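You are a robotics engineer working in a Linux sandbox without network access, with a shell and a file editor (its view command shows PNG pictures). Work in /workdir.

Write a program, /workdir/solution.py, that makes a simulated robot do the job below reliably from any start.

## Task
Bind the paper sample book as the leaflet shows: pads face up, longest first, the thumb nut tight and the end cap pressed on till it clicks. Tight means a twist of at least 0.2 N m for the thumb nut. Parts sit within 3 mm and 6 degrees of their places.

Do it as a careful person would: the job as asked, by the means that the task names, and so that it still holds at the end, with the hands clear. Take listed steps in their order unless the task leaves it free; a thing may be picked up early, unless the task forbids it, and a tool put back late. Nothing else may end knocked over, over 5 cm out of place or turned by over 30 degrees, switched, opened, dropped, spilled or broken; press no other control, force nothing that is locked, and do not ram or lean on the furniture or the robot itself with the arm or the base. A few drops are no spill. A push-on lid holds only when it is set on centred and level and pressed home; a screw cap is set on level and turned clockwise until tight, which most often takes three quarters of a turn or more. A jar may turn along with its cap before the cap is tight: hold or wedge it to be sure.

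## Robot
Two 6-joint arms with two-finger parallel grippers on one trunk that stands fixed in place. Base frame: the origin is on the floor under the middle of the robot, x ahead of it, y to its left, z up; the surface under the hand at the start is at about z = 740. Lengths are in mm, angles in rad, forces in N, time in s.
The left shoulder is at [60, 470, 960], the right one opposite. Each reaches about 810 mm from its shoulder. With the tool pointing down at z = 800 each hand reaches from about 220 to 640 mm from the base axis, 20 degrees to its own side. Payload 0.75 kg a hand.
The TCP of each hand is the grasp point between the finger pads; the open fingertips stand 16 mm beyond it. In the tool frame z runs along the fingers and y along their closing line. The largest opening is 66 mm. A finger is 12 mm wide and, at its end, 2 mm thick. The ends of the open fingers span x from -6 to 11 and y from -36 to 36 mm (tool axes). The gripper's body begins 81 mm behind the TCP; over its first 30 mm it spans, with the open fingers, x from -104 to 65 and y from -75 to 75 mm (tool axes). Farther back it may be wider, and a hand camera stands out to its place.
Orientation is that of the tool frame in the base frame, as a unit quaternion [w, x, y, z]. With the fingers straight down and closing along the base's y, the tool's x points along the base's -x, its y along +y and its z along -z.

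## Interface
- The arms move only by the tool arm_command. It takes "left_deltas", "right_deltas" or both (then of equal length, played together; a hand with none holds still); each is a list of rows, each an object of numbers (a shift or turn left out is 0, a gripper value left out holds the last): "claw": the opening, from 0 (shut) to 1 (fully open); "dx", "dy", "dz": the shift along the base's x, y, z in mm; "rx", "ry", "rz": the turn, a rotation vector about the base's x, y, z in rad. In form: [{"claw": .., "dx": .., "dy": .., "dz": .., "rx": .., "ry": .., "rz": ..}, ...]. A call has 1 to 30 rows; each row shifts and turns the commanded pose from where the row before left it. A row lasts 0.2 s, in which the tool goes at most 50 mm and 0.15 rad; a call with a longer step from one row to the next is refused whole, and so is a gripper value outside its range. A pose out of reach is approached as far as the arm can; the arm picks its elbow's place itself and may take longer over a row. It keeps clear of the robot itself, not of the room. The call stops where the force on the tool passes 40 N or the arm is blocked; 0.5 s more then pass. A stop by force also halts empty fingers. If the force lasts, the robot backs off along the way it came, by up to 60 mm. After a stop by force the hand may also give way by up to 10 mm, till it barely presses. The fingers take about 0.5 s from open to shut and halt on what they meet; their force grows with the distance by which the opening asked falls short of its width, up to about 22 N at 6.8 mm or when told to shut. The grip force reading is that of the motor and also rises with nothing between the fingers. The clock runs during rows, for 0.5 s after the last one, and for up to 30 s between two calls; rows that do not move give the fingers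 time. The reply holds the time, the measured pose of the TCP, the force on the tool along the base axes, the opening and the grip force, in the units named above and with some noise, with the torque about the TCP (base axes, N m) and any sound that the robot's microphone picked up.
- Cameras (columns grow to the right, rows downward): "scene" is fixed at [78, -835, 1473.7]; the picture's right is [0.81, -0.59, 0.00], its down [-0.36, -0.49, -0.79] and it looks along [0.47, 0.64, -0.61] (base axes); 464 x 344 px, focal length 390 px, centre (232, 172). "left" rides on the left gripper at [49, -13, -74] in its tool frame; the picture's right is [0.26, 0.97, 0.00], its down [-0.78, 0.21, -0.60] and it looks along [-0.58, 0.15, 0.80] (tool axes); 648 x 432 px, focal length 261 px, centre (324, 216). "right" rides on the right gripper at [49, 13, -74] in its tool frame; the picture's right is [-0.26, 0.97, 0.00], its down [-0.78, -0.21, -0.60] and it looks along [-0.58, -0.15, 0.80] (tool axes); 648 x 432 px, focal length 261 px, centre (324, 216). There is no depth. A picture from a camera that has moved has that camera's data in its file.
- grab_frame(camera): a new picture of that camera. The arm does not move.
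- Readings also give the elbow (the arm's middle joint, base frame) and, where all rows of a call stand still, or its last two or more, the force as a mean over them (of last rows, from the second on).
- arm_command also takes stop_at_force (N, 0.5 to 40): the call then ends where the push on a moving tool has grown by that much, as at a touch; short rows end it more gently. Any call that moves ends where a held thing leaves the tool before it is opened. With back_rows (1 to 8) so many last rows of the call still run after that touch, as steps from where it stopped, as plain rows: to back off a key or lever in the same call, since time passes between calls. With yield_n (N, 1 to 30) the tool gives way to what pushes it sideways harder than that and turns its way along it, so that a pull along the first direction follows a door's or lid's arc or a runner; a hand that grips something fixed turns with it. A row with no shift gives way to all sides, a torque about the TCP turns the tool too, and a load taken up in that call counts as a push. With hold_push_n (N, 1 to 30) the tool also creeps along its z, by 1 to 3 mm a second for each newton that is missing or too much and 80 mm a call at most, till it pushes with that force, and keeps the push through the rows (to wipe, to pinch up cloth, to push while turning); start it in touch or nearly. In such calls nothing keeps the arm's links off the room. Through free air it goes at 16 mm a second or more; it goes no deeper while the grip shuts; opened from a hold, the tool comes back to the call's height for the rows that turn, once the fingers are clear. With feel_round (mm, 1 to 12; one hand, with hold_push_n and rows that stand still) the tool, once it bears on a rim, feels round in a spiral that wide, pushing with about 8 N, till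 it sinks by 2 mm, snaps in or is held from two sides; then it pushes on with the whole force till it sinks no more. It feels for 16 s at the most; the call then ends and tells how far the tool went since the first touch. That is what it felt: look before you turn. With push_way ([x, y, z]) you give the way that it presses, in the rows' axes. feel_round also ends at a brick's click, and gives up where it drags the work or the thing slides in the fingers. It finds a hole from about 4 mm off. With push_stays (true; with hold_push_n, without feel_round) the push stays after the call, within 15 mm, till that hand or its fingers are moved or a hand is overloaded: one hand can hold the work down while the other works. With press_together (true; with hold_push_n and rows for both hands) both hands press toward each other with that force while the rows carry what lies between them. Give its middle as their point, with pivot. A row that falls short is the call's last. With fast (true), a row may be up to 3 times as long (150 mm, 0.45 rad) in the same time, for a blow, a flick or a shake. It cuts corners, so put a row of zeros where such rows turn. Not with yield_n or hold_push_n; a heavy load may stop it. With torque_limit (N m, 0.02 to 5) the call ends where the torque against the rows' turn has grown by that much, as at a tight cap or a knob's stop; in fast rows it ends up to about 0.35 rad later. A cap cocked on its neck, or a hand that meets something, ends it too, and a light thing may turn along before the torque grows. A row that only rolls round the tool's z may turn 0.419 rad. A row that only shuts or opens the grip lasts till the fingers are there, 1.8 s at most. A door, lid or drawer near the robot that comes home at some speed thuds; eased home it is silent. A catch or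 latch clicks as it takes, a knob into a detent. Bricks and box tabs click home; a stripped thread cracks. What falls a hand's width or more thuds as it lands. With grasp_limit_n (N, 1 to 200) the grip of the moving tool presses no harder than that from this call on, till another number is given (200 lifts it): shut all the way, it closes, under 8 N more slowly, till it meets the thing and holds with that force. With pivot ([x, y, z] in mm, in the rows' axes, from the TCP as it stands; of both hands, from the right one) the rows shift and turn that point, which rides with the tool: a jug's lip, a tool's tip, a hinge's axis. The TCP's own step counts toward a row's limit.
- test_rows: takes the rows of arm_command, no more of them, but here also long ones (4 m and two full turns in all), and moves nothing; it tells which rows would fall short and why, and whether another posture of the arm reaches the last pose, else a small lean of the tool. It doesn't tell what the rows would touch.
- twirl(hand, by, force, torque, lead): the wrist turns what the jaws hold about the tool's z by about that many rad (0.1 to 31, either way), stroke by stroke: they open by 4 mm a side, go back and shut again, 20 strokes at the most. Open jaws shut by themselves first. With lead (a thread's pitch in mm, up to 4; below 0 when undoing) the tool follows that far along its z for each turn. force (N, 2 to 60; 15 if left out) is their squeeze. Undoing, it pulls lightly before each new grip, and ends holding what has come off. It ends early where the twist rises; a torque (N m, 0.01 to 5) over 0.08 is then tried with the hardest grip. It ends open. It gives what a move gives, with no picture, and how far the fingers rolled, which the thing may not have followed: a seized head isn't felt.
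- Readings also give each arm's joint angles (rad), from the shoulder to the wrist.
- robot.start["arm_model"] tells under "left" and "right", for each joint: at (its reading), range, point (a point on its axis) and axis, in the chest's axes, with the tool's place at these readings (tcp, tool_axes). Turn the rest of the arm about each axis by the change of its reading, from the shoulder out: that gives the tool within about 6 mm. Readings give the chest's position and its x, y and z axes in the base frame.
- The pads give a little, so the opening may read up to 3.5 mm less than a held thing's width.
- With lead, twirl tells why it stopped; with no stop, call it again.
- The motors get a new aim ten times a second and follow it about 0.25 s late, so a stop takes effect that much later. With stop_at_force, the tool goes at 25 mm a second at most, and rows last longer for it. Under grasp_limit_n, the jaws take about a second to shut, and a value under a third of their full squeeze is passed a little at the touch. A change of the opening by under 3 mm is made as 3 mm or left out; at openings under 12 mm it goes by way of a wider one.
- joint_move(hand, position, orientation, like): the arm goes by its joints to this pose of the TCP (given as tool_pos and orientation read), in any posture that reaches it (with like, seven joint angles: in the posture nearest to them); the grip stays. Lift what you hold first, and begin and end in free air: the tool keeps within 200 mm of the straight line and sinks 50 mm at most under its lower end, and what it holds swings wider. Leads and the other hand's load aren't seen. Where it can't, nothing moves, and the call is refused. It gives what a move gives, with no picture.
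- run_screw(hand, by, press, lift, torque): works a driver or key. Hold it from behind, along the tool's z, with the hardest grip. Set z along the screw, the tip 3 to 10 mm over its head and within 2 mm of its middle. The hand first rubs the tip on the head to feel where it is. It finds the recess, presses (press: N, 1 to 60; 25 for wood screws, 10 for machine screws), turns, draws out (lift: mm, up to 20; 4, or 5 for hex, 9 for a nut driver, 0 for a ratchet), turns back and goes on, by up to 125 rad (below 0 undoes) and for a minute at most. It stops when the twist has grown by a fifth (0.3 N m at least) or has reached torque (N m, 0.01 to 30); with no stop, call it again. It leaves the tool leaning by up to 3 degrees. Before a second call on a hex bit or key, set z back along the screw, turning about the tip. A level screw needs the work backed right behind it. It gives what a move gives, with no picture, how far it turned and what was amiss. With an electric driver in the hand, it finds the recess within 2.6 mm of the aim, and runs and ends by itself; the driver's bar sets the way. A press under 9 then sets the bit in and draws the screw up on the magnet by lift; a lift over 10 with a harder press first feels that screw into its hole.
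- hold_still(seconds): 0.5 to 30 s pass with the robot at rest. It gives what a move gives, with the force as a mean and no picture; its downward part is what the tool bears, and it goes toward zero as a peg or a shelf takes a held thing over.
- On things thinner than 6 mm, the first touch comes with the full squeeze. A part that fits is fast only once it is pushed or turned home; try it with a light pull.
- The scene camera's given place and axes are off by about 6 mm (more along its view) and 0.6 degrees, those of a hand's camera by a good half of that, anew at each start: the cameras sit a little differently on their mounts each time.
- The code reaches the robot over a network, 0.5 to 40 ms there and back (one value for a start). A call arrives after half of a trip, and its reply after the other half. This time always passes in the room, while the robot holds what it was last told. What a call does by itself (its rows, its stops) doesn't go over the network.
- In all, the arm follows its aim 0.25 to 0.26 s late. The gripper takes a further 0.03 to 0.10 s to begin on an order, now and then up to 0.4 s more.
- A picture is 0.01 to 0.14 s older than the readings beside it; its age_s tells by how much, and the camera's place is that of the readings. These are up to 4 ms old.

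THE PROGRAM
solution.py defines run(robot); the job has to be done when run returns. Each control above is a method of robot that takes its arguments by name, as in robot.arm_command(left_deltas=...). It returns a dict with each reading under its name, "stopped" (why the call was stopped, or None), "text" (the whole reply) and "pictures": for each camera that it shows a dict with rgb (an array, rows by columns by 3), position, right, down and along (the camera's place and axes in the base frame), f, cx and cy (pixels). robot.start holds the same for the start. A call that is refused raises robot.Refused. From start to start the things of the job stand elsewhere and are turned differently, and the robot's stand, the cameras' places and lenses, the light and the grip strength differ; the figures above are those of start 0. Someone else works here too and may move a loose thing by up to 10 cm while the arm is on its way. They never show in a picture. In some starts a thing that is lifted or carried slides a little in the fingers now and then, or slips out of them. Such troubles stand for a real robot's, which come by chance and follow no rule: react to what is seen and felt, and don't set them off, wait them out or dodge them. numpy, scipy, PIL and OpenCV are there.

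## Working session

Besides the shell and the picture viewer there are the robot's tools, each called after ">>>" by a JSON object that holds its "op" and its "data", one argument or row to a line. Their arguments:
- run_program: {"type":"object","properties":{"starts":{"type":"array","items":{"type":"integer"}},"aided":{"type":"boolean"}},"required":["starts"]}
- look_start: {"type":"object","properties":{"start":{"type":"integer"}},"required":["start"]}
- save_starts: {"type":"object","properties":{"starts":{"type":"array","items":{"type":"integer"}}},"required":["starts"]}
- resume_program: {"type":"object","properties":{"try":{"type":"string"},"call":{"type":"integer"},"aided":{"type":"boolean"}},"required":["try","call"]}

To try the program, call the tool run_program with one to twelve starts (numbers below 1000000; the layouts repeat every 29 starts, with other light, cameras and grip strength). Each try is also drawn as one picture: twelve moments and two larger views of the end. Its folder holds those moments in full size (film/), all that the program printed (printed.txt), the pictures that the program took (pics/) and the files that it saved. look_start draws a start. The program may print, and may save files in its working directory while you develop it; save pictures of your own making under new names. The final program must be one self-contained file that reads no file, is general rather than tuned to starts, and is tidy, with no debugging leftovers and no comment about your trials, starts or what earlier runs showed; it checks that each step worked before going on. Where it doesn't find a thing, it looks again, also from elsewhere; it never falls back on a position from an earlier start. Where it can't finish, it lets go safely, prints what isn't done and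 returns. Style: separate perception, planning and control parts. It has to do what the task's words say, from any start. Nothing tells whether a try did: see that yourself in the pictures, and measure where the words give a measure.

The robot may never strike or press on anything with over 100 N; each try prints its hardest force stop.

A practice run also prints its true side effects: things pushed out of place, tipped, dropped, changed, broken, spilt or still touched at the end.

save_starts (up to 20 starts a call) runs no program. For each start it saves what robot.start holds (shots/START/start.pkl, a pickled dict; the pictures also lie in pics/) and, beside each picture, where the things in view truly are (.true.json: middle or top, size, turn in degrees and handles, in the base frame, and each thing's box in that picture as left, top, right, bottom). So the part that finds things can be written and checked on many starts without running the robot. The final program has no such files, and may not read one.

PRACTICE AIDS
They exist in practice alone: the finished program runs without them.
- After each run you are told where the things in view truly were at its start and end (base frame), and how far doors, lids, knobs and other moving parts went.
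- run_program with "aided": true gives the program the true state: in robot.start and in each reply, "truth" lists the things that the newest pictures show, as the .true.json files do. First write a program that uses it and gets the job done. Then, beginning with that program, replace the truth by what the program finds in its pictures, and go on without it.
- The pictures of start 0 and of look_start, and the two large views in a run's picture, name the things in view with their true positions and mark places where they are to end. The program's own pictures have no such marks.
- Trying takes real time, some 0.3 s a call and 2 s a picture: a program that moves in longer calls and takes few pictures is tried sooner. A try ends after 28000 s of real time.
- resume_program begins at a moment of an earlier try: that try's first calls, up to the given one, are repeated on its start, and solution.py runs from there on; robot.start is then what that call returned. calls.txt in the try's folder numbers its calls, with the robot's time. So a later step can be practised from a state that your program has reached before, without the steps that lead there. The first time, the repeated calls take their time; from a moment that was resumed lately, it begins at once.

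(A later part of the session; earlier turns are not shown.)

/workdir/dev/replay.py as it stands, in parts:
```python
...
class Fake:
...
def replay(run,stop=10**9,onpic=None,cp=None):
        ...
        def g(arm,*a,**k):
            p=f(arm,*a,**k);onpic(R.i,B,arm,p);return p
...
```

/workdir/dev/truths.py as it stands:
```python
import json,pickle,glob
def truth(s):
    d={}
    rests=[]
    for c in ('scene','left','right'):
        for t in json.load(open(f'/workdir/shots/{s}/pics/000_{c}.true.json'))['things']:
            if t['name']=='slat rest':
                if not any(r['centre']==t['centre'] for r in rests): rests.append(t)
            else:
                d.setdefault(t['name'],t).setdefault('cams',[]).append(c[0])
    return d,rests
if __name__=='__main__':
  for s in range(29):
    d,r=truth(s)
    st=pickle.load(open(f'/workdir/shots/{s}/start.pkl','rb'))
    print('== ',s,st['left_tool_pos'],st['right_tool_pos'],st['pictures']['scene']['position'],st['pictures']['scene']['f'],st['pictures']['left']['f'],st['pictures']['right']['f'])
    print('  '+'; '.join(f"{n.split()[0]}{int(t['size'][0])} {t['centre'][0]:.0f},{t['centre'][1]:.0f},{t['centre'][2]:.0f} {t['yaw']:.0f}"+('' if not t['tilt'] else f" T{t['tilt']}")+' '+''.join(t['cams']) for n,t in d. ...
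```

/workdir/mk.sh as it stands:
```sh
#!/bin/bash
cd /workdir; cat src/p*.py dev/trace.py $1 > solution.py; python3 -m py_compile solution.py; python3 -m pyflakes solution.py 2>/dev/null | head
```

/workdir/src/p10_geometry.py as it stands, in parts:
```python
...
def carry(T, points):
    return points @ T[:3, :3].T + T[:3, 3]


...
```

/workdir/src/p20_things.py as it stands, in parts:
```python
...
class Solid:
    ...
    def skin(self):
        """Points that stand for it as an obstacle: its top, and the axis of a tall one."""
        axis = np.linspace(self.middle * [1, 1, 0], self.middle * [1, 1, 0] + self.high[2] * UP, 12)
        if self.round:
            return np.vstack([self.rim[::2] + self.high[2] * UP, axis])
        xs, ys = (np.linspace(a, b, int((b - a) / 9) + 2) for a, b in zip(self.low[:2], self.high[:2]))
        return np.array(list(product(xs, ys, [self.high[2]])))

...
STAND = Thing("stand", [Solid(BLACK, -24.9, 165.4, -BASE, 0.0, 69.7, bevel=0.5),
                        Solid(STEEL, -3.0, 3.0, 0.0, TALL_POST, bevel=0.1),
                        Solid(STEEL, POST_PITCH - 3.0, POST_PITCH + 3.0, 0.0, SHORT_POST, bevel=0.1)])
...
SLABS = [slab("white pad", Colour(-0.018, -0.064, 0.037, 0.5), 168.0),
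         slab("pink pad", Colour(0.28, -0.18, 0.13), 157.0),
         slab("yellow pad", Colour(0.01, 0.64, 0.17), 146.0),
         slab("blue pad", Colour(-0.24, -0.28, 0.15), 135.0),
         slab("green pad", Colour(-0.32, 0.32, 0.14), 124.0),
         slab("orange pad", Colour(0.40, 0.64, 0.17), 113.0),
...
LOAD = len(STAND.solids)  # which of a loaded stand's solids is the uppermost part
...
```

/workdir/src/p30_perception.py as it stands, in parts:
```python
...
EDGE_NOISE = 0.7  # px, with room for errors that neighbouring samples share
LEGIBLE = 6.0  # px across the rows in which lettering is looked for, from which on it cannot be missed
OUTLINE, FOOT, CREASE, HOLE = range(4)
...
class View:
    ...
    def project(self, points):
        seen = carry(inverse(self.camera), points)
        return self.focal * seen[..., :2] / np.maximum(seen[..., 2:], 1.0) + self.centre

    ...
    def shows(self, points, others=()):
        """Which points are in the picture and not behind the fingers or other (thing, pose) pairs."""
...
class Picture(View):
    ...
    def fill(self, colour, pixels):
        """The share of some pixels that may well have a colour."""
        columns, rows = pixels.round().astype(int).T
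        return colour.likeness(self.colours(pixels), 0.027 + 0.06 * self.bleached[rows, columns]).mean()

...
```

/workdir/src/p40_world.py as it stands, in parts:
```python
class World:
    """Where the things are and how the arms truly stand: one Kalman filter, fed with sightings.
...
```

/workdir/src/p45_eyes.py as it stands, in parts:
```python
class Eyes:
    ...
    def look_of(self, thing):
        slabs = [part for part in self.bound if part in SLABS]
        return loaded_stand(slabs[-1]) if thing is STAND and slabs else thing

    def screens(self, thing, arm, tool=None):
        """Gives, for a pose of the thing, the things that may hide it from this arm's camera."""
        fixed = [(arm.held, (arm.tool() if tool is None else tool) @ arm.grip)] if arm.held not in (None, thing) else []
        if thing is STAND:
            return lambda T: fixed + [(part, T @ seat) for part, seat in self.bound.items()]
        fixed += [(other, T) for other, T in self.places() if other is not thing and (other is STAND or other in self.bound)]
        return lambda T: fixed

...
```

View /workdir/v/m.png

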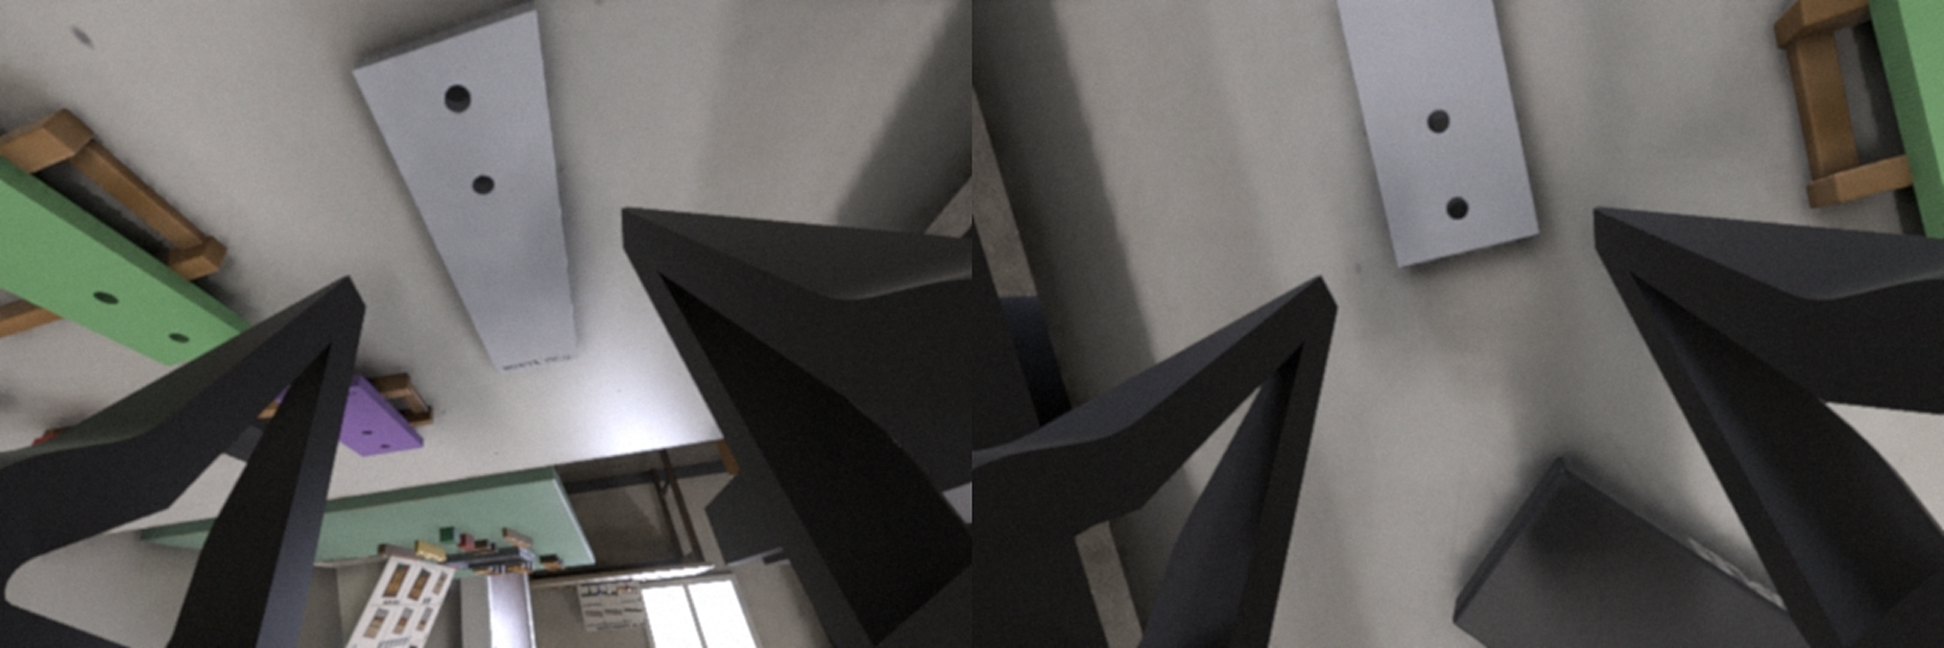

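```bash
cd /workdir/dev; sed -i 's/^LEGIBLE = 6.0/LEGIBLE = 7.0/' ../src/p30_perception.py; cat > m1.py <<'EOF'
"""load fill at accepted stand sightings, replayed with the old source"""
from replay import *
import lib,sys,collections
def go(run):
    out=collections.defaultdict(list);ob=lib.World.observe;cur={}
    def o(s,hand,th,g):
        if th is STAND:
            B,p,arm=cur['B'],cur['p'],cur['arm'];look=B.eyes.look_of(STAND);T=g.pose
            for load in look.solids[LOAD:]:
                spots=carry(T,load.middle+(load.skin()-load.middle)*[.7,.7,1]);spots=spots[p.shows(spots,B.eyes.screens(STAND,arm)(T))]
                top=[q for q in B.eyes.bound if q in SLABS][-1]
                out[top.name[:3]].append((p.fill(load.colour,p.project(spots)) if len(spots)>5 else np.nan,cur['i'],len(spots)))
        return ob(s,hand,th,g)
    lib.World.observe=o
    replay(run,10**9,lambda i,B,arm,p:cur.update(i=i,B=B,arm=arm,p=p));lib.World.observe=ob
    print(run,cur['i'],' '.join(f"{k}:{np.isfinite([x[0] for x in v]).sum()}/{len(v)},{np.nanmin([x[0] for x in v]+[9]):.2f}" for k,v in out.items()),flush=True)
for r in sys.argv[1:]: go(r)
EOF
(SRC=/workdir/old/src_042 timeout 560 python3 m1.py 042_start67 042_start64 042_start65 > /tmp/m1a.txt 2>&1 &  SRC=/workdir/old/src_042 timeout 560 python3 m1.py 042_start68 042_start69 042_start70 > /tmp/m1b.txt 2>&1; wait); cat /tmp/m1a.txt /tmp/m1b.txt
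```

```text
diverged at 583 grab_frame arm_command
042_start67 578 whi:2/4,0.98 pin:2/4,0.94 yel:2/4,0.91 blu:3/4,0.89 gre:2/4,0.92 ora:2/3,0.89 pur:2/4,0.95 cre:2/4,0.96 red:2/3,0.93 cov:2/2,0.85
diverged at 565 arm_command grab_frame
042_start64 558 whi:4/4,0.89 pin:5/6,0.87 yel:4/4,0.49 blu:5/5,0.87 gre:3/4,0.89 ora:4/5,0.60 pur:3/4,0.86 cre:2/4,0.89 red:2/2,0.91
042_start65 727 whi:2/4,0.99 pin:2/4,0.42 yel:2/4,0.96 blu:2/4,0.99 gre:2/4,0.96 ora:1/5,0.97 pur:2/4,0.95 cre:2/3,0.95 red:2/4,0.91 cov:4/5,0.86 cla:23/23,0.82
042_start68 691 whi:2/4,0.96 pin:2/4,0.63 yel:2/4,0.98 blu:4/4,0.86 gre:2/4,0.95 ora:4/4,0.75 pur:2/4,0.92 cre:3/4,0.69 red:3/4,0.83 cov:3/4,0.47 cla:15/15,0.78
diverged at 699 arm_command hold_still
042_start69 697 whi:2/5,0.98 pin:2/4,0.93 yel:2/4,0.93 blu:2/4,0.97 gre:2/4,0.98 ora:2/4,0.98 pur:2/4,0.97 cre:1/4,0.95 red:2/5,0.94 cov:3/4,0.83 cla:8/8,0.46
diverged at 382 arm_command hold_still
042_start70 378 whi:2/4,0.99 pin:2/4,0.96 yel:2/4,0.91 blu:2/4,0.99 gre:2/4,0.87 ora:2/4,0.96 pur:1/1,0.98
```

```bash
cd /workdir; ./mk.sh; rm -rf old/src_043; cp -r src old/src_043; cd dev; timeout 570 python3 r5.py $(seq 3 28) 2>&1 | tail -32
```

```text
3 drag left [-145.  -84.] whi:ls13 pin:rs12 yel:rs11 blu:ls12 gre:ls12 pur:ls12 red:ls12 cov:ls12 end:ls11
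4 whi:rs12 pin:PULL24(l0.4 sp70 0s) blu:rs11 gre:ls10 pur:ls10 red:ls10 cov:ls10 thu:rs10
5 whi:ls13 pin:rs12 blu:PULL96(l0.7 sp40 0s) blu:ls13 gre:ls11 pur:ls11 red:PULL16(l0.5 sp70 0s) red:ls14 cov:ls11 cla:rs13 thu:ls10 end:rs12
6 drag left [-40.  40.] pin:PULL16(l0.4 sp63 0s) pin:rs14 yel:rs11 blu:PULL88(l0.6 sp45 0s) ora:rs11 cre:rs11 red:PULL16(l0.4 sp85 0s) cla:rs11 thu:rs10
7 drag right [-28. -28.] whi:ls11 blu:ls13 gre:ls10 pur:ls10 red:ls10 cov:ls10 thu:rs10
8 whi:ls13 [pin< ora:rs10 ] pin:PULL56(l0.5 sp76 0s) blu:PULL96(l0.8 sp39 0s) blu:ls12 gre:ls11 pur:ls10 red:ls12 cov:ls10 thu:rs10 end:rs9
9 drag left [-42. -24.] whi:ls14 blu:PULL88(l0.7 sp50 0s) blu:ls13 gre:ls12 pur:ls12 red:ls12 cov:ls11 cla:rs14 thu:rs12 end:ls12
10 blu:rs13 [red< cov:ls12 ] red:PULL112(l0.7 sp45 0s) thu:rs10
11 drag left [-48. -28.] pin:rs12 blu:PULL64(l0.5 sp57 0s) blu:ls12 red:ls11 thu:rs11 end:rs13
12 whi:rs14 blu:ls14 gre:rs11 pur:ls13 red:ls13 cov:ls12 cla:rs12 thu:rs11
13 whi:ls12 blu:ls13 gre:ls11 pur:ls12 [red< cov:ls14 ] red:PULL128(l0.7 sp39 0s) red:ls12 thu:rs11
14 whi:ls12 [pin< ora:rs11 ] pin:PULL64(l0.5 sp58 0s) blu:ls14 gre:ls11 pur:ls11 [red< cov:ls11 ] red:PULL88(l0.6 sp50 0s) red:ls12 thu:rs10
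15 whi:ls12 blu:rs14 gre:ls11 pur:ls11 [red< cov:ls11 ] red:PULL104(l0.6 sp63 0s) red:ls14 thu:rs10
16 blu:PULL88(l0.6 sp46 0s) pur:ls11 red:PULL8(l0.5 sp54 0s) red:ls14 cov:ls11 thu:ls9
17 whi:ls12 [pin< ora:rs11 ] pin:PULL56(l0.4 sp66 0s) blu:ls15 gre:ls11 pur:ls11 red:ls11 cov:ls11 thu:rs9
18 drag left [-28.  48.] [pin< ora:rs12 ] pin:PULL72(l0.5 sp52 0s) pin:rs13 yel:rs12 blu:PULL80(l0.6 sp59 0s) cre:rs11 cla:rs11 end:rs11
19 blu:PULL88(l0.6 sp46 0s) [red< cov:ls10 ] red:PULL96(l0.5 sp53 0s) thu:ls10
20 whi:ls12 pin:rs12 blu:ls13 gre:ls11 pur:ls11 red:ls12 cov:ls11 thu:rs11
21 drag right [-48.  83.] pin:rs11 yel:rs11 blu:PULL88(l0.6 sp51 0s) ora:rs11 cre:rs11 cla:rs12 thu:rs12 end:rs10
22 whi:rs12 blu:rs13 pur:ls11 red:ls11 cov:ls10 thu:rs10
23 whi:ls12 pin:rs13 blu:PULL96(l0.7 sp46 0s) blu:ls12 gre:ls10 pur:ls10 [red< cov:ls10 ] red:PULL80(l0.6 sp63 0s) red:ls12 thu:rs10
24 drag right [-74. -74.] whi:ls12 pin:rs12 yel:rs10 blu:PULL80(l0.6 sp46 0s) blu:ls12 gre:ls11 ora:rs10 pur:ls11 red:ls11 cov:ls11
25 whi:rs12 blu:rs13 pur:ls11 red:ls12 cov:ls11 thu:rs10
26 drag right [-32.  55.] [pin< ora:rs11 ] pin:PULL56(l0.4 sp66 0s) [red< cov:ls10 ] red:PULL56(l0.5 sp62 0s) thu:rs10 end:rs10
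27 whi:ls12 blu:ls14 gre:ls11 pur:ls11 red:ls12 cov:ls11
28 whi:ls12 pin:rs14 blu:rs14 gre:ls10 pur:ls10 red:ls10 cov:ls10 thu:rs14
```

>>> {"op": "run_program", "data": {
  "starts": [66,67,76,77,78,79,80,81,82,83,84,85],
  "aided": true
}}

```text
start 66: the program ran to its end; ended at 1122 s after 872 calls; force stops 1, the hardest at 40 N; side effects: none; picture: runs/043_start66/film.png
truly, at the start (base frame, mm): sample book stand middle [385.0, -135.0, 797.0], turned 135.0 degrees; white sample pad middle [555.0, 50.0, 755.0], turned -85.0 degrees; pink sample pad middle [674.0, -346.0, 755.0], turned -95.0 degrees; yellow sample pad middle [504.0, -342.0, 755.0], turned -89.0 degrees; blue sample pad middle [640.0, 53.0, 755.0], turned -90.0 degrees; green sample pad middle [470.0, 47.0, 755.0], turned -85.0 degrees; orange sample pad middle [589.0, -344.0, 755.0], turned -95.0 degrees; purple sample pad middle [447.0, 210.0, 755.0], turned -93.0 degrees; cream sample pad middle [561.0, -525.0, 755.0], turned -111.0 degrees; red sample pad middle [617.0, 196.0, 755.0], turned -92.0 degrees; cover board middle [532.0, 203.0, 754.0], turned -92.0 degrees; clamp plate middle [349.0, -327.0, 743.0], turned -31.0 degrees; thumb nut middle [626.0, -119.0, 747.0], turned -23.0 degrees; end cap middle [631.0, -196.0, 748.0], turned -51.0 degrees; slat rest middle [589.0, -344.0, 746.0], turned -91.0 degrees; slat rest middle [555.0, 50.0, 746.0], turned -88.0 degrees
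truly, at the end (base frame, mm): sample book stand middle [384.0, -138.0, 797.0], turned 133.0 degrees; white sample pad middle [384.0, -138.0, 757.0], turned 133.0 degrees; pink sample pad middle [388.0, -142.0, 764.0], turned 134.0 degrees; yellow sample pad middle [392.0, -146.0, 771.0], turned 134.0 degrees; blue sample pad middle [397.0, -150.0, 778.0], turned 133.0 degrees; green sample pad middle [399.0, -154.0, 785.0], turned 133.0 degrees; orange sample pad middle [404.0, -158.0, 792.0], turned 133.0 degrees; purple sample pad middle [407.0, -162.0, 799.0], turned 133.0 degrees; cream sample pad middle [411.0, -165.0, 806.0], turned 134.0 degrees; red sample pad middle [415.0, -170.0, 813.0], turned 134.0 degrees; cover board middle [418.0, -173.0, 819.0], turned 134.0 degrees; clamp plate middle [423.0, -178.0, 825.0], turned 133.0 degrees; thumb nut middle [433.0, -189.0, 835.0], turned 56.0 degrees; end cap middle [433.0, -189.0, 853.0], turned 82.0 degrees; green quoin middle [555.0, 690.0, 750.0], turned -95.0 degrees; slat rest middle [588.0, -344.0, 746.0], turned -91.0 degrees
The book is bound.
cpu 77

start 67: the program ran to its end; ended at 1085 s after 856 calls; force stops 0; side effects: none; picture: runs/043_start67/film.png
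truly, at the start (base frame, mm): sample book stand middle [439.0, -43.0, 797.0], turned 162.0 degrees; white sample pad middle [590.0, 162.0, 755.0], turned -87.0 degrees; pink sample pad middle [552.0, -212.0, 755.0], turned -68.0 degrees; yellow sample pad middle [398.0, -286.0, 755.0], turned -62.0 degrees; blue sample pad middle [675.0, 162.0, 755.0], turned -92.0 degrees; green sample pad middle [505.0, 161.0, 755.0], turned -87.0 degrees; orange sample pad middle [475.0, -249.0, 755.0], turned -68.0 degrees; purple sample pad middle [447.0, 341.0, 755.0], turned -74.0 degrees; cream sample pad middle [421.0, -447.0, 755.0], turned -98.0 degrees; red sample pad middle [612.0, 382.0, 755.0], turned -73.0 degrees; cover board middle [530.0, 362.0, 754.0], turned -73.0 degrees; clamp plate middle [667.0, -145.0, 743.0], turned 69.0 degrees; thumb nut middle [600.0, -44.0, 747.0], turned 24.0 degrees; end cap middle [595.0, 23.0, 748.0], turned -102.0 degrees; slat rest middle [475.0, -249.0, 746.0], turned -64.0 degrees; slat rest middle [590.0, 162.0, 746.0], turned -90.0 degrees
truly, at the end (base frame, mm): sample book stand middle [398.0, -66.0, 797.0], turned 148.0 degrees; white sample pad middle [397.0, -66.0, 757.0], turned 148.0 degrees; pink sample pad middle [404.0, -68.0, 764.0], turned 147.0 degrees; yellow sample pad middle [408.0, -71.0, 771.0], turned 147.0 degrees; blue sample pad middle [413.0, -74.0, 778.0], turned 147.0 degrees; green sample pad middle [416.0, -77.0, 785.0], turned 148.0 degrees; orange sample pad middle [421.0, -80.0, 792.0], turned 148.0 degrees; purple sample pad middle [426.0, -83.0, 799.0], turned 148.0 degrees; cream sample pad middle [431.0, -86.0, 806.0], turned 147.0 degrees; red sample pad middle [436.0, -89.0,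 813.0], turned 148.0 degrees; cover board middle [440.0, -92.0, 819.0], turned 148.0 degrees; clamp plate middle [446.0, -95.0, 825.0], turned 147.0 degrees; thumb nut middle [457.0, -103.0, 835.0], turned 160.0 degrees; end cap middle [457.0, -103.0, 853.0], turned -31.0 degrees; slat rest middle [502.0, -455.0, 746.0], turned -96.0 degrees; slat rest middle [530.0, 362.0, 746.0], turned -76.0 degrees
The book is bound.
cpu 58

start 76: the program ran to its end; ended at 950 s after 759 calls; force stops 0; side effects: none; picture: runs/043_start76/film.png
truly, at the start (base frame, mm): sample book stand middle [497.0, -19.0, 797.0], turned -84.0 degrees; white sample pad middle [574.0, 196.0, 755.0], turned -92.0 degrees; pink sample pad middle [669.0, -245.0, 755.0], turned -88.0 degrees; yellow sample pad middle [501.0, -264.0, 755.0], turned -82.0 degrees; blue sample pad middle [659.0, 188.0, 755.0], turned -97.0 degrees; green sample pad middle [490.0, 203.0, 755.0], turned -92.0 degrees; orange sample pad middle [585.0, -254.0, 755.0], turned -88.0 degrees; purple sample pad middle [478.0, 400.0, 755.0], turned -86.0 degrees; cream sample pad middle [455.0, -438.0, 755.0], turned -95.0 degrees; red sample pad middle [648.0, 406.0, 755.0], turned -85.0 degrees; cover board middle [563.0, 403.0, 754.0], turned -85.0 degrees; clamp plate middle [657.0, -400.0, 750.0], turned -137.0 degrees; thumb nut middle [295.0, -62.0, 747.0], turned 73.0 degrees; end cap middle [579.0, -71.0, 748.0], turned 113.0 degrees; slat rest middle [574.0, 196.0, 746.0], turned -95.0 degrees; slat rest middle [563.0, 403.0, 746.0], turned -88.0 degrees
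truly, at the end (base frame, mm): sample book stand middle [438.0, 31.0, 797.0], turned -80.0 degrees; white sample pad middle [438.0, 30.0, 757.0], turned -80.0 degrees; pink sample pad middle [438.0, 37.0, 764.0], turned -79.0 degrees; yellow sample pad middle [436.0, 42.0, 771.0], turned -79.0 degrees; blue sample pad middle [436.0, 48.0, 778.0], turned -79.0 degrees; green sample pad middle [434.0, 53.0, 785.0], turned -81.0 degrees; orange sample pad middle [433.0, 58.0, 792.0], turned -79.0 degrees; purple sample pad middle [433.0, 63.0, 799.0], turned -80.0 degrees; cream sample pad middle [432.0, 69.0, 806.0], turned -80.0 degrees; red sample pad middle [431.0, 75.0, 813.0], turned -80.0 degrees; cover board middle [430.0, 79.0, 819.0], turned -80.0 degrees; clamp plate middle [429.0, 86.0, 825.0], turned -80.0 degrees; thumb nut middle [426.0, 100.0, 835.0], turned -160.0 degrees; end cap middle [426.0, 100.0, 853.0], turned 112.0 degrees; slat rest middle [540.0, -443.0, 746.0], turned -93.0 degrees; slat rest middle [558.0, 402.0, 746.0], turned -88.0 degrees
The book is bound.
cpu 57

start 77: the program ran to its end; ended at 878 s after 695 calls; force stops 3, the hardest at 40 N; side effects: none; picture: runs/043_start77/film.png
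truly, at the start (base frame, mm): sample book stand middle [414.0, -14.0, 797.0], turned -101.0 degrees; white sample pad middle [587.0, 185.0, 755.0], turned -87.0 degrees; pink sample pad middle [568.0, -268.0, 755.0], turned -91.0 degrees; yellow sample pad middle [398.0, -276.0, 755.0], turned -85.0 degrees; blue sample pad middle [672.0, 185.0, 755.0], turned -92.0 degrees; green sample pad middle [502.0, 185.0, 755.0], turned -87.0 degrees; orange sample pad middle [483.0, -272.0, 755.0], turned -91.0 degrees; purple sample pad middle [533.0, 393.0, 755.0], turned -101.0 degrees; cream sample pad middle [495.0, -506.0, 755.0], turned -59.0 degrees; red sample pad middle [699.0, 356.0, 755.0], turned -100.0 degrees; cover board middle [616.0, 375.0, 754.0], turned -100.0 degrees; clamp plate middle [561.0, -101.0, 743.0], turned -87.0 degrees; thumb nut middle [528.0, 66.0, 747.0], turned -52.0 degrees; end cap middle [533.0, -29.0, 748.0], turned 132.0 degrees; slat rest middle [483.0, -272.0, 746.0], turned -87.0 degrees; slat rest middle [587.0, 185.0, 746.0], turned -90.0 degrees
truly, at the end (base frame, mm): sample book stand middle [411.0, -9.0, 797.0], turned -98.0 degrees; white sample pad middle [410.0, -10.0, 757.0], turned -99.0 degrees; pink sample pad middle [412.0, -3.0, 764.0], turned -98.0 degrees; yellow sample pad middle [413.0, 2.0, 771.0], turned -98.0 degrees; blue sample pad middle [413.0, 7.0, 778.0], turned -98.0 degrees; green sample pad middle [414.0, 13.0, 785.0], turned -98.0 degrees; orange sample pad middle [414.0, 19.0, 792.0], turned -98.0 degrees; purple sample pad middle [415.0, 24.0, 799.0], turned -99.0 degrees; cream sample pad middle [416.0, 29.0, 806.0], turned -98.0 degrees; red sample pad middle [416.0, 34.0, 813.0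], turned -98.0 degrees; cover board middle [417.0, 40.0, 819.0], turned -99.0 degrees; clamp plate middle [418.0, 47.0, 825.0], turned -99.0 degrees; thumb nut middle [421.0, 60.0, 835.0], turned 2.0 degrees; end cap middle [421.0, 60.0, 853.0], turned 120.0 degrees; slat rest middle [566.0, -459.0, 746.0], turned -57.0 degrees; slat rest middle [483.0, -272.0, 746.0], turned -87.0 degrees
The book is bound.
cpu 49

start 78: the program ran to its end; ended at 943 s after 711 calls; force stops 0; side effects: none; picture: runs/043_start78/film.png
truly, at the start (base frame, mm): sample book stand middle [464.0, -125.0, 797.0], turned -22.0 degrees; white sample pad middle [471.0, 83.0, 755.0], turned -92.0 degrees; pink sample pad middle [652.0, -304.0, 755.0], turned -98.0 degrees; yellow sample pad middle [483.0, -292.0, 755.0], turned -92.0 degrees; blue sample pad middle [555.0, 76.0, 755.0], turned -97.0 degrees; green sample pad middle [386.0, 91.0, 755.0], turned -92.0 degrees; orange sample pad middle [568.0, -298.0, 755.0], turned -98.0 degrees; purple sample pad middle [475.0, 257.0, 755.0], turned -81.0 degrees; cream sample pad middle [471.0, -497.0, 755.0], turned -111.0 degrees; red sample pad middle [644.0, 278.0, 755.0], turned -80.0 degrees; cover board middle [559.0, 268.0, 754.0], turned -80.0 degrees; clamp plate middle [544.0, -471.0, 750.0], turned 89.0 degrees; thumb nut middle [604.0, -84.0, 747.0], turned -20.0 degrees; end cap middle [341.0, -318.0, 748.0], turned -82.0 degrees; slat rest middle [471.0, 83.0, 746.0], turned -95.0 degrees; slat rest middle [568.0, -298.0, 746.0], turned -94.0 degrees
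truly, at the end (base frame, mm): sample book stand middle [462.0, -126.0, 797.0], turned -22.0 degrees; white sample pad middle [463.0, -126.0, 757.0], turned -22.0 degrees; pink sample pad middle [458.0, -124.0, 764.0], turned -22.0 degrees; yellow sample pad middle [452.0, -122.0, 771.0], turned -22.0 degrees; blue sample pad middle [447.0, -119.0, 778.0], turned -22.0 degrees; green sample pad middle [441.0, -118.0, 785.0], turned -22.0 degrees; orange sample pad middle [436.0, -116.0, 792.0], turned -22.0 degrees; purple sample pad middle [431.0, -114.0, 799.0], turned -22.0 degrees; cover board middle [417.0, -107.0, 819.0], turned -22.0 degrees; slat rest middle [551.0, -525.0, 746.0], turned -109.0 degrees; slat rest middle [568.0, -298.0, 746.0], turned -94.0 degrees; green quoin middle [555.0, 740.0, 750.0], turned -95.0 degrees; slat rest middle [559.0, 268.0, 746.0], turned -83.0 degrees
The book is bound.
cpu 60

start 79: the program ran to its end; ended at 935 s after 749 calls; force stops 1, the hardest at 40 N; side effects: none; picture: runs/043_start79/film.png
truly, at the start (base frame, mm): sample book stand middle [515.0, -53.0, 797.0], turned -93.0 degrees; white sample pad middle [565.0, 158.0, 755.0], turned -90.0 degrees; pink sample pad middle [575.0, -283.0, 755.0], turned -93.0 degrees; yellow sample pad middle [405.0, -287.0, 755.0], turned -87.0 degrees; blue sample pad middle [650.0, 153.0, 755.0], turned -95.0 degrees; green sample pad middle [480.0, 162.0, 755.0], turned -90.0 degrees; orange sample pad middle [490.0, -285.0, 755.0], turned -93.0 degrees; purple sample pad middle [465.0, 346.0, 755.0], turned -101.0 degrees; cream sample pad middle [427.0, -431.0, 755.0], turned -99.0 degrees; red sample pad middle [631.0, 306.0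, 755.0], turned -100.0 degrees; cover board middle [548.0, 326.0, 754.0], turned -100.0 degrees; clamp plate middle [703.0, -319.0, 743.0], turned 7.0 degrees; thumb nut middle [605.0, -46.0, 747.0], turned 95.0 degrees; end cap middle [443.0, -141.0, 748.0], turned -159.0 degrees; slat rest middle [490.0, -285.0, 746.0], turned -89.0 degrees; slat rest middle [565.0, 158.0, 746.0], turned -93.0 degrees
truly, at the end (base frame, mm): sample book stand middle [445.0, 2.0, 797.0], turned -65.0 degrees; white sample pad middle [446.0, 2.0, 757.0], turned -65.0 degrees; pink sample pad middle [443.0, 7.0, 764.0], turned -65.0 degrees; yellow sample pad middle [441.0, 12.0, 771.0], turned -65.0 degrees; blue sample pad middle [439.0, 17.0, 778.0], turned -65.0 degrees; green sample pad middle [436.0, 22.0, 785.0], turned -65.0 degrees; orange sample pad middle [434.0, 27.0, 792.0], turned -64.0 degrees; purple sample pad middle [432.0, 32.0, 799.0], turned -64.0 degrees; cream sample pad middle [430.0, 37.0, 806.0], turned -64.0 degrees; red sample pad middle [427.0, 43.0, 813.0], turned -65.0 degrees; cover board middle [425.0, 47.0, 819.0], turned -65.0 degrees; clamp plate middle [422.0, 53.0, 825.0], turned -65.0 degrees; thumb nut middle [416.0, 66.0, 835.0], turned -6.0 degrees; end cap middle [416.0, 66.0, 853.0], turned -142.0 degrees; slat rest middle [511.0, -442.0, 746.0], turned -97.0 degrees; slat rest middle [490.0, -285.0, 746.0], turned -89.0 degrees
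The book is bound.
cpu 64

start 80: the program ran to its end; ended at 1040 s after 861 calls; force stops 1, the hardest at 40 N; side effects: none; picture: runs/043_start80/film.png
truly, at the start (base frame, mm): sample book stand middle [395.0, -235.0, 797.0], turned 165.0 degrees; white sample pad middle [501.0, 23.0, 755.0], turned -102.0 degrees; pink sample pad middle [654.0, -405.0, 755.0], turned -95.0 degrees; yellow sample pad middle [484.0, -402.0, 755.0], turned -89.0 degrees; blue sample pad middle [582.0, 1.0, 755.0], turned -107.0 degrees; green sample pad middle [419.0, 46.0, 755.0], turned -102.0 degrees; orange sample pad middle [569.0, -404.0, 755.0], turned -95.0 degrees; purple sample pad middle [462.0, 237.0, 755.0], turned -78.0 degrees; cream sample pad middle [611.0, -555.0, 755.0], turned -93.0 degrees; red sample pad middle [629.0, 266.0, 755.0], turned -77.0 degrees; cover board middle [546.0, 251.0, 754.0], turned -77.0 degrees; clamp plate middle [657.0, -642.0, 743.0], turned 154.0 degrees; thumb nut middle [654.0, -148.0, 747.0], turned -70.0 degrees; end cap middle [396.0, -319.0, 748.0], turned -36.0 degrees; slat rest middle [501.0, 23.0, 746.0], turned -105.0 degrees; slat rest middle [546.0, 251.0, 746.0], turned -80.0 degrees
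truly, at the end (base frame, mm): sample book stand middle [395.0, -237.0, 797.0], turned 163.0 degrees; white sample pad middle [396.0, -237.0, 757.0], turned 163.0 degrees; pink sample pad middle [401.0, -239.0, 764.0], turned 164.0 degrees; yellow sample pad middle [406.0, -241.0, 771.0], turned 164.0 degrees; blue sample pad middle [412.0, -242.0, 778.0], turned 164.0 degrees; green sample pad middle [417.0, -243.0, 785.0], turned 164.0 degrees; orange sample pad middle [422.0, -245.0, 792.0], turned 163.0 degrees; purple sample pad middle [427.0, -246.0, 799.0], turned 163.0 degrees; cream sample pad middle [433.0, -248.0, 806.0], turned 164.0 degrees; red sample pad middle [438.0, -250.0, 813.0], turned 163.0 degrees; cover board middle [443.0, -251.0, 819.0], turned 163.0 degrees; clamp plate middle [448.0, -253.0, 825.0], turned 163.0 degrees; thumb nut middle [462.0, -257.0, 835.0], turned -93.0 degrees; end cap middle [396.0, -319.0, 748.0], turned -36.0 degrees; slat rest middle [570.0, -403.0, 746.0], turned -91.0 degrees; green quoin middle [554.0, 690.0, 750.0], turned -95.0 degrees
Stopped, because the thumb nut does not get tight. Not done: thumb nut, end cap.
cpu 62

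start 81: the program ran to its end; ended at 1107 s after 846 calls; force stops 0; side effects: none; picture: runs/043_start81/film.png
truly, at the start (base frame, mm): sample book stand middle [426.0, -155.0, 797.0], turned 48.0 degrees; white sample pad middle [534.0, 75.0, 755.0], turned -98.0 degrees; pink sample pad middle [663.0, -376.0, 755.0], turned -97.0 degrees; yellow sample pad middle [494.0, -367.0, 755.0], turned -91.0 degrees; blue sample pad middle [617.0, 59.0, 755.0], turned -103.0 degrees; green sample pad middle [450.0, 92.0, 755.0], turned -98.0 degrees; orange sample pad middle [578.0, -372.0, 755.0], turned -97.0 degrees; purple sample pad middle [505.0, 243.0, 755.0], turned -90.0 degrees; cream sample pad middle [407.0, -542.0, 755.0], turned -84.0 degrees; red sample pad middle [675.0, 237.0, 755.0], turned -89.0 degrees; cover board middle [590.0, 240.0, 754.0], turned -89.0 degrees; clamp plate middle [599.0, -246.0, 743.0], turned 144.0 degrees; thumb nut middle [699.0, -257.0, 747.0], turned 20.0 degrees; end cap middle [621.0, -120.0, 748.0], turned -17.0 degrees; slat rest middle [534.0, 75.0, 746.0], turned -101.0 degrees; slat rest middle [590.0, 240.0, 746.0], turned -92.0 degrees
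truly, at the end (base frame, mm): sample book stand middle [362.0, -187.0, 797.0], turned 42.0 degrees; white sample pad middle [362.0, -187.0, 757.0], turned 42.0 degrees; pink sample pad middle [358.0, -191.0, 764.0], turned 42.0 degrees; yellow sample pad middle [353.0, -194.0, 771.0], turned 42.0 degrees; blue sample pad middle [350.0, -198.0, 778.0], turned 42.0 degrees; green sample pad middle [346.0, -201.0, 785.0], turned 42.0 degrees; orange sample pad middle [342.0, -206.0, 792.0], turned 41.0 degrees; purple sample pad middle [338.0, -208.0, 799.0], turned 42.0 degrees; cream sample pad middle [334.0, -213.0, 806.0], turned 42.0 degrees; red sample pad middle [329.0, -217.0, 813.0], turned 42.0 degrees; cover board middle [327.0, -220.0, 819.0], turned 42.0 degrees; clamp plate middle [321.0, -224.0, 825.0], turned -138.0 degrees; thumb nut middle [310.0, -234.0, 835.0], turned -171.0 degrees; end cap middle [310.0, -234.0, 853.0], turned 140.0 degrees; slat rest middle [498.0, -529.0, 746.0], turned -82.0 degrees; slat rest middle [578.0, -371.0, 746.0], turned -93.0 degrees
The book is bound.
cpu 104

start 82: the program ran to its end; ended at 1020 s after 815 calls; force stops 0; side effects: none; picture: runs/043_start82/film.png
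truly, at the start (base frame, mm): sample book stand middle [622.0, -47.0, 797.0], turned 73.0 degrees; white sample pad middle [587.0, 173.0, 755.0], turned -80.0 degrees; pink sample pad middle [602.0, -279.0, 755.0], turned -104.0 degrees; yellow sample pad middle [434.0, -249.0, 755.0], turned -98.0 degrees; blue sample pad middle [671.0, 184.0, 755.0], turned -85.0 degrees; green sample pad middle [502.0, 162.0, 755.0], turned -80.0 degrees; orange sample pad middle [518.0, -264.0, 755.0], turned -104.0 degrees; purple sample pad middle [455.0, 366.0, 755.0], turned -63.0 degrees; cream sample pad middle [406.0, -461.0, 755.0], turned -92.0 degrees; red sample pad middle [609.0, 439.0, 755.0], turned -62.0 degrees; cover board middle [532.0, 403.0, 754.0], turned -62.0 degrees; clamp plate middle [674.0, -486.0, 743.0], turned -18.0 degrees; thumb nut middle [506.0, -84.0, 747.0], turned -6.0 degrees; end cap middle [383.0, -49.0, 748.0], turned -12.0 degrees; slat rest middle [518.0, -264.0, 746.0], turned -100.0 degrees; slat rest middle [587.0, 173.0, 746.0], turned -83.0 degrees
truly, at the end (base frame, mm): sample book stand middle [549.0, -118.0, 797.0], turned 62.0 degrees; white sample pad middle [550.0, -118.0, 757.0], turned 61.0 degrees; pink sample pad middle [546.0, -123.0, 764.0], turned 62.0 degrees; yellow sample pad middle [543.0, -128.0, 771.0], turned 62.0 degrees; blue sample pad middle [542.0, -133.0, 778.0], turned 61.0 degrees; green sample pad middle [538.0, -137.0, 785.0], turned 61.0 degrees; orange sample pad middle [536.0, -143.0, 792.0], turned 62.0 degrees; purple sample pad middle [533.0, -147.0, 799.0], turned 62.0 degrees; cream sample pad middle [530.0, -152.0, 806.0], turned 62.0 degrees; red sample pad middle [528.0, -157.0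, 813.0], turned 62.0 degrees; cover board middle [526.0, -161.0, 819.0], turned 61.0 degrees; clamp plate middle [523.0, -167.0, 825.0], turned 61.0 degrees; thumb nut middle [516.0, -179.0, 835.0], turned -19.0 degrees; end cap middle [516.0, -179.0, 853.0], turned -40.0 degrees; slat rest middle [491.0, -461.0, 746.0], turned -90.0 degrees; slat rest middle [532.0, 402.0, 746.0], turned -65.0 degrees
The book is bound.
cpu 73

start 83: the program ran to its end; ended at 934 s after 724 calls; force stops 0; side effects: none; picture: runs/043_start83/film.png
truly, at the start (base frame, mm): sample book stand middle [417.0, -205.0, 797.0], turned 115.0 degrees; white sample pad middle [471.0, 2.0, 755.0], turned -85.0 degrees; pink sample pad middle [592.0, -434.0, 755.0], turned -100.0 degrees; yellow sample pad middle [424.0, -415.0, 755.0], turned -94.0 degrees; blue sample pad middle [556.0, 5.0, 755.0], turned -90.0 degrees; green sample pad middle [386.0, 0.0, 755.0], turned -85.0 degrees; orange sample pad middle [508.0, -425.0, 755.0], turned -100.0 degrees; purple sample pad middle [451.0, 250.0, 755.0], turned -90.0 degrees; cream sample pad middle [493.0, -562.0, 755.0], turned -94.0 degrees; red sample pad middle [620.0, 245.0, 755.0], turned -89.0 degrees; cover board middle [536.0, 248.0, 754.0], turned -89.0 degrees; clamp plate middle [625.0, -679.0, 743.0], turned -52.0 degrees; thumb nut middle [647.0, -207.0, 747.0], turned 117.0 degrees; slat rest middle [471.0, 2.0, 746.0], turned -88.0 degrees; slat rest middle [508.0, -425.0, 746.0], turned -96.0 degrees
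truly, at the end (base frame, mm): sample book stand middle [417.0, -206.0, 797.0], turned 115.0 degrees; white sample pad middle [417.0, -206.0, 757.0], turned 115.0 degrees; pink sample pad middle [420.0, -211.0, 764.0], turned 115.0 degrees; yellow sample pad middle [421.0, -216.0, 771.0], turned 115.0 degrees; blue sample pad middle [425.0, -221.0, 778.0], turned 114.0 degrees; green sample pad middle [427.0, -225.0, 785.0], turned 115.0 degrees; orange sample pad middle [429.0, -231.0, 792.0], turned 114.0 degrees; purple sample pad middle [431.0, -235.0, 799.0], turned 115.0 degrees; cream sample pad middle [433.0, -240.0, 806.0], turned 114.0 degrees; red sample pad middle [436.0, -246.0, 813.0], turned 114.0 degrees; cover board middle [438.0, -249.0, 819.0], turned 114.0 degrees; clamp plate middle [441.0, -257.0, 825.0], turned 115.0 degrees; thumb nut middle [446.0, -269.0, 835.0], turned -82.0 degrees; end cap middle [446.0, -269.0, 853.0], turned 121.0 degrees; slat rest middle [508.0, -425.0, 746.0], turned -96.0 degrees; slat rest middle [587.0, -565.0, 746.0], turned -92.0 degrees
The book is bound.
cpu 60

start 84: the program ran to its end; ended at 939 s after 716 calls; force stops 0; side effects: none; picture: runs/043_start84/film.png
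truly, at the start (base frame, mm): sample book stand middle [454.0, -70.0, 797.0], turned -89.0 degrees; white sample pad middle [553.0, 147.0, 755.0], turned -75.0 degrees; pink sample pad middle [645.0, -273.0, 755.0], turned -79.0 degrees; yellow sample pad middle [481.0, -318.0, 755.0], turned -73.0 degrees; blue sample pad middle [636.0, 165.0, 755.0], turned -80.0 degrees; green sample pad middle [470.0, 129.0, 755.0], turned -75.0 degrees; orange sample pad middle [563.0, -296.0, 755.0], turned -79.0 degrees; purple sample pad middle [517.0, 317.0, 755.0], turned -82.0 degrees; cream sample pad middle [484.0, -458.0, 755.0], turned -91.0 degrees; red sample pad middle [686.0, 335.0, 755.0], turned -81.0 degrees; cover board middle [601.0, 326.0, 754.0], turned -81.0 degrees; clamp plate middle [367.0, -392.0, 743.0], turned -40.0 degrees; thumb nut middle [546.0, -145.0, 747.0], turned -155.0 degrees; end cap middle [558.0, -97.0, 748.0], turned -137.0 degrees; slat rest middle [553.0, 147.0, 746.0], turned -78.0 degrees; slat rest middle [563.0, -296.0, 746.0], turned -75.0 degrees
truly, at the end (base frame, mm): sample book stand middle [422.0, -5.0, 797.0], turned -82.0 degrees; white sample pad middle [422.0, -5.0, 757.0], turned -82.0 degrees; pink sample pad middle [422.0, 0.0, 764.0], turned -81.0 degrees; yellow sample pad middle [422.0, 6.0, 771.0], turned -80.0 degrees; blue sample pad middle [420.0, 10.0, 778.0], turned -82.0 degrees; green sample pad middle [418.0, 16.0, 785.0], turned -82.0 degrees; orange sample pad middle [418.0, 22.0, 792.0], turned -82.0 degrees; purple sample pad middle [417.0, 27.0, 799.0], turned -82.0 degrees; cream sample pad middle [416.0, 33.0, 806.0], turned -82.0 degrees; red sample pad middle [416.0, 39.0, 813.0],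 turned -82.0 degrees; cover board middle [415.0, 44.0, 819.0], turned -82.0 degrees; clamp plate middle [413.0, 51.0, 825.0], turned -82.0 degrees; thumb nut middle [412.0, 64.0, 835.0], turned -180.0 degrees; end cap middle [412.0, 64.0, 853.0], turned -175.0 degrees; slat rest middle [572.0, -456.0, 746.0], turned -89.0 degrees; slat rest middle [563.0, -296.0, 746.0], turned -75.0 degrees
The book is bound.
cpu 65

start 85: the program ran to its end; ended at 1160 s after 784 calls; force stops 0; side effects: none; picture: runs/043_start85/film.png
truly, at the start (base frame, mm): sample book stand middle [552.0, -150.0, 797.0], turned 75.0 degrees; white sample pad middle [577.0, 76.0, 755.0], turned -63.0 degrees; pink sample pad middle [610.0, -368.0, 755.0], turned -96.0 degrees; yellow sample pad middle [440.0, -362.0, 755.0], turned -90.0 degrees; blue sample pad middle [655.0, 110.0, 755.0], turned -68.0 degrees; green sample pad middle [499.0, 42.0, 755.0], turned -63.0 degrees; orange sample pad middle [525.0, -365.0, 755.0], turned -96.0 degrees; purple sample pad middle [516.0, 243.0, 755.0], turned -69.0 degrees; cream sample pad middle [401.0, -571.0, 755.0], turned -92.0 degrees; red sample pad middle [676.0, 300.0, 755.0], turned -68.0 degrees; cover board middle [596.0, 271.0, 754.0], turned -68.0 degrees; clamp plate middle [550.0, -586.0, 753.0], turned -159.0 degrees; thumb nut middle [408.0, -119.0, 747.0], turned 39.0 degrees; end cap middle [441.0, -247.0, 748.0], turned -26.0 degrees; slat rest middle [577.0, 76.0, 746.0], turned -66.0 degrees; slat rest middle [525.0, -365.0, 746.0], turned -92.0 degrees
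truly, at the end (base frame, mm): sample book stand middle [551.0, -157.0, 797.0], turned 70.0 degrees; white sample pad middle [552.0, -157.0, 757.0], turned 70.0 degrees; pink sample pad middle [549.0, -163.0, 764.0], turned 70.0 degrees; yellow sample pad middle [546.0, -168.0, 771.0], turned 70.0 degrees; blue sample pad middle [545.0, -173.0, 778.0], turned 70.0 degrees; green sample pad middle [544.0, -178.0, 785.0], turned 70.0 degrees; orange sample pad middle [541.0, -184.0, 792.0], turned 69.0 degrees; purple sample pad middle [540.0, -189.0, 799.0], turned 70.0 degrees; cream sample pad middle [537.0, -194.0, 806.0], turned 70.0 degrees; red sample pad middle [536.0, -199.0, 813.0], turned 70.0 degrees; cover board middle [534.0, -204.0, 819.0], turned 70.0 degrees; clamp plate middle [532.0, -210.0, 825.0], turned 70.0 degrees; thumb nut middle [527.0, -223.0, 835.0], turned -111.0 degrees; end cap middle [527.0, -223.0, 853.0], turned 73.0 degrees; slat rest middle [486.0, -571.0, 746.0], turned -90.0 degrees; slat rest middle [525.0, -365.0, 746.0], turned -92.0 degrees
The book is bound.
cpu 81
```

```bash
cd /workdir/dev; python3 sm.py 043; grep -n "> tighten" ../runs/043_start80/notes.txt
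```

```text
043_start66 1119.8 OK The book is bound. | cpu 77
     whi#92:miss71; whi#92:feel_round; pin#123:T orange[ 394. -485.  752.  -61.    1.]->[ 393. -484.  745.  -61.    0.]; pin#130:pull; blu#218:pull; blu#226:T green[471.  47. 755. -85.   0.]->[439.  45. 755. -84.   0.]; blu#246:pull; pur#422: stopped in row 1 (left hand): the force on the tool passed its limit at 40 N; pur#449:miss71; pur#449:feel_round; pur#451:slid4mm42deg; pur#451:miss71; pur#451:set_aside; pur#458:slid4mm43deg; pur#471:pick3; pur#491:miss71; pur#491:feel_round; cov#635:miss71; cov#635:feel_round; cla#666:miss97; cla#666:feel_round; cla#668:slid1mm4deg; thu#696:gripF
043_start67 1082.9 OK The book is bound. | cpu 58
     whi#51:drag_stand; whi#58:T stand[439. -43. 797. 162.   0.]->[417. -53. 797. 156.   0.]; whi#59:T stand[417. -53. 797. 156.   0.]->[401. -59. 797. 152.   0.]; whi#112:miss71; whi#112:feel_round; blu#193:pull; gre#302:miss71; gre#302:feel_round; cla#587:miss71; cla#587:feel_round
043_start76 948.3 OK The book is bound. | cpu 57
     whi#48:T stand[497. -19. 797. -84.   0.]->[447.  23. 797. -80.   0.]; whi#49:T stand[447.  23. 797. -80.   0.]->[439.  29. 797. -80.   0.]; pin#114:pull; pin#154:pick3; blu#238:pull; blu#279:miss97; blu#279:feel_round; red#453:miss97; red#453:feel_round; thu#584:miss97; thu#584:feel_round
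043_start77 876.0 OK The book is bound. | cpu 49
     yel#134:miss71; yel#134:feel_round; yel#136:miss71; blu#150:pull; ora#262:miss71; ora#262:feel_round; cre#325:miss97; cre#325:feel_round; red#363:pull; red#407:miss71; red#407:feel_round; red#409:miss71; red#413:miss71; red#413:feel_round
043_start78 940.9 OK The book is bound. | cpu 60
     pin#144:miss71; pin#144:feel_round; blu#233:miss97; blu#233:feel_round; gre#281:miss97; gre#281:feel_round; pur#364:miss97; pur#364:feel_round; cla#531:miss71; cla#531:feel_round
043_start79 933.1 OK The book is bound. | cpu 64
     whi#51:drag_stand; whi#58:T stand[515. -53. 797. -93.   0.]->[466. -16. 797. -73.   0.]; whi#59:T stand[466. -16. 797. -73.   0.]->[450.  -3. 797. -68.   0.]; blu#213:pull; cre#423:miss71; cre#423:feel_round; red#456:miss97; red#456:feel_round; cla#551:miss71; cla#551:feel_round
043_start80 1037.2 BAD end[  45.3   78.1 -105. ]y0t0.0 Stopped, because the thumb nut does not get tight. Not done: thumb nut, end cap. | cpu 62
     pin#119: stopped in row 1 (right hand): the force on the tool passed its limit at 40 ; pin#140:slid0mm4deg; gre#266:miss71; gre#266:feel_round; red#431:slid1mm4deg; cov#489:miss71; cov#489:feel_round
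043_start81 1104.8 OK The book is bound. | cpu 104
     whi#69:T stand[ 426. -155.  797.   48.    0.]->[ 365. -184.  797.   41.    0.]; whi#86:sweep; whi#123:miss97; whi#123:feel_round; pin#150:slid4mm0deg; yel#190: stopped in row 5 (right hand): the held thing left the tool; the commanded p; yel#190:recover; yel#212:miss97; yel#212:feel_round; blu#226:pull; blu#256:slid7mm0deg; pur#411:gripF; red#472:T cover[338.  -4. 756. -91.   0.]->[340.  -6. 743. -91.   0.]; red#479:pull; red#517:pick3; cov#554:joint_move stopped (right hand): the held thing left the tool; the commanded pose is now; cov#554:recover; cov#571:slid1mm7deg; cov#572:joint_move stopped (right hand): the held thing left the tool; the commanded pose is now; cov#572:recover; cov#579:pick3; cla#632:miss97; cla#632:feel_round
043_start82 1018.0 OK The book is bound. | cpu 73
     whi#51:drag_stand; whi#61:T stand[621. -47. 797.  73.   0.]->[ 560. -110.  797.   66.    0.]; whi#82:joint_move heard: thud stopped (left hand): the held thing left the tool; the commanded ; whi#82:recover; whi#118:pick3; whi#136:miss71; whi#136:feel_round; blu#239:pull; cov#585:miss71; cov#585:feel_round
043_start83 932.2 OK The book is bound. | cpu 60
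     whi#83:joint_move stopped (right hand): the held thing left the tool; the commanded pose is now; whi#83:recover; whi#93:pick3; pin#145:miss97; pin#145:feel_round; blu#203:slid4mm1deg; pur#312:slid4mm0deg; cov#483:miss71; cov#483:feel_round; cla#519:miss97; cla#519:feel_round
043_start84 936.6 OK The book is bound. | cpu 65
     whi#51:drag_stand; whi#58:T stand[454. -70. 797. -89.   0.]->[437. -22. 797. -87.   0.]; whi#58:T green[470. 129. 755. -75.   0.]->[470. 139. 755. -81.   0.]; whi#59:T stand[437. -22. 797. -87.   0.]->[424.  -7. 797. -83.   0.]; whi#59:T green[470. 139. 755. -81.   0.]->[470. 151. 755. -97.   0.]; pin#126:T orange[ 334. -213.  756.   90.    0.]->[ 332. -213.  747.   90.    1.]; pin#132:pull; pin#169:miss97; pin#169:feel_round; blu#229:miss97; blu#229:feel_round; pur#333:miss71; pur#333:feel_round; red#397:T cover[ 356.  313.  753. -150.    0.]->[ 356.  312.  744. -150.    0.]; red#404:pull; cla#514:slid3mm6deg
043_start85 1158.3 OK The book is bound. | cpu 81
     pin#121:miss97; pin#121:feel_round; yel#149:slid0mm5deg; blu#207:miss97; blu#207:feel_round; ora#286:slid0mm4deg; pur#342:miss71; pur#342:feel_round; cre#374:miss71; cre#374:feel_round; red#424:miss71; red#424:feel_round; cov#447:joint_move stopped (left hand): the held thing left the tool; the commanded pose is now ; cov#447:recover; cov#476:pick3; cov#495:miss71; cov#495:feel_round; cla#529:miss97; cla#529:feel_round; cla#531:slid8mm19deg; cla#531:miss97; cla#548:miss71; cla#548:feel_round; cla#550:miss71; cla#554:miss71; cla#554:feel_round; cla#556:miss71; cla#560:miss71; cla#560:feel_round; cla#562:miss71; cla#566:miss71; cla#566:feel_round; cla#568:miss71; cla#572:miss71; cla#572:feel_round; cla#574:miss71; cla#578:miss71; cla#578:feel_round; cla#580:miss71; cla#580:set_aside
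946: 679.7 #572  > tighten R
```

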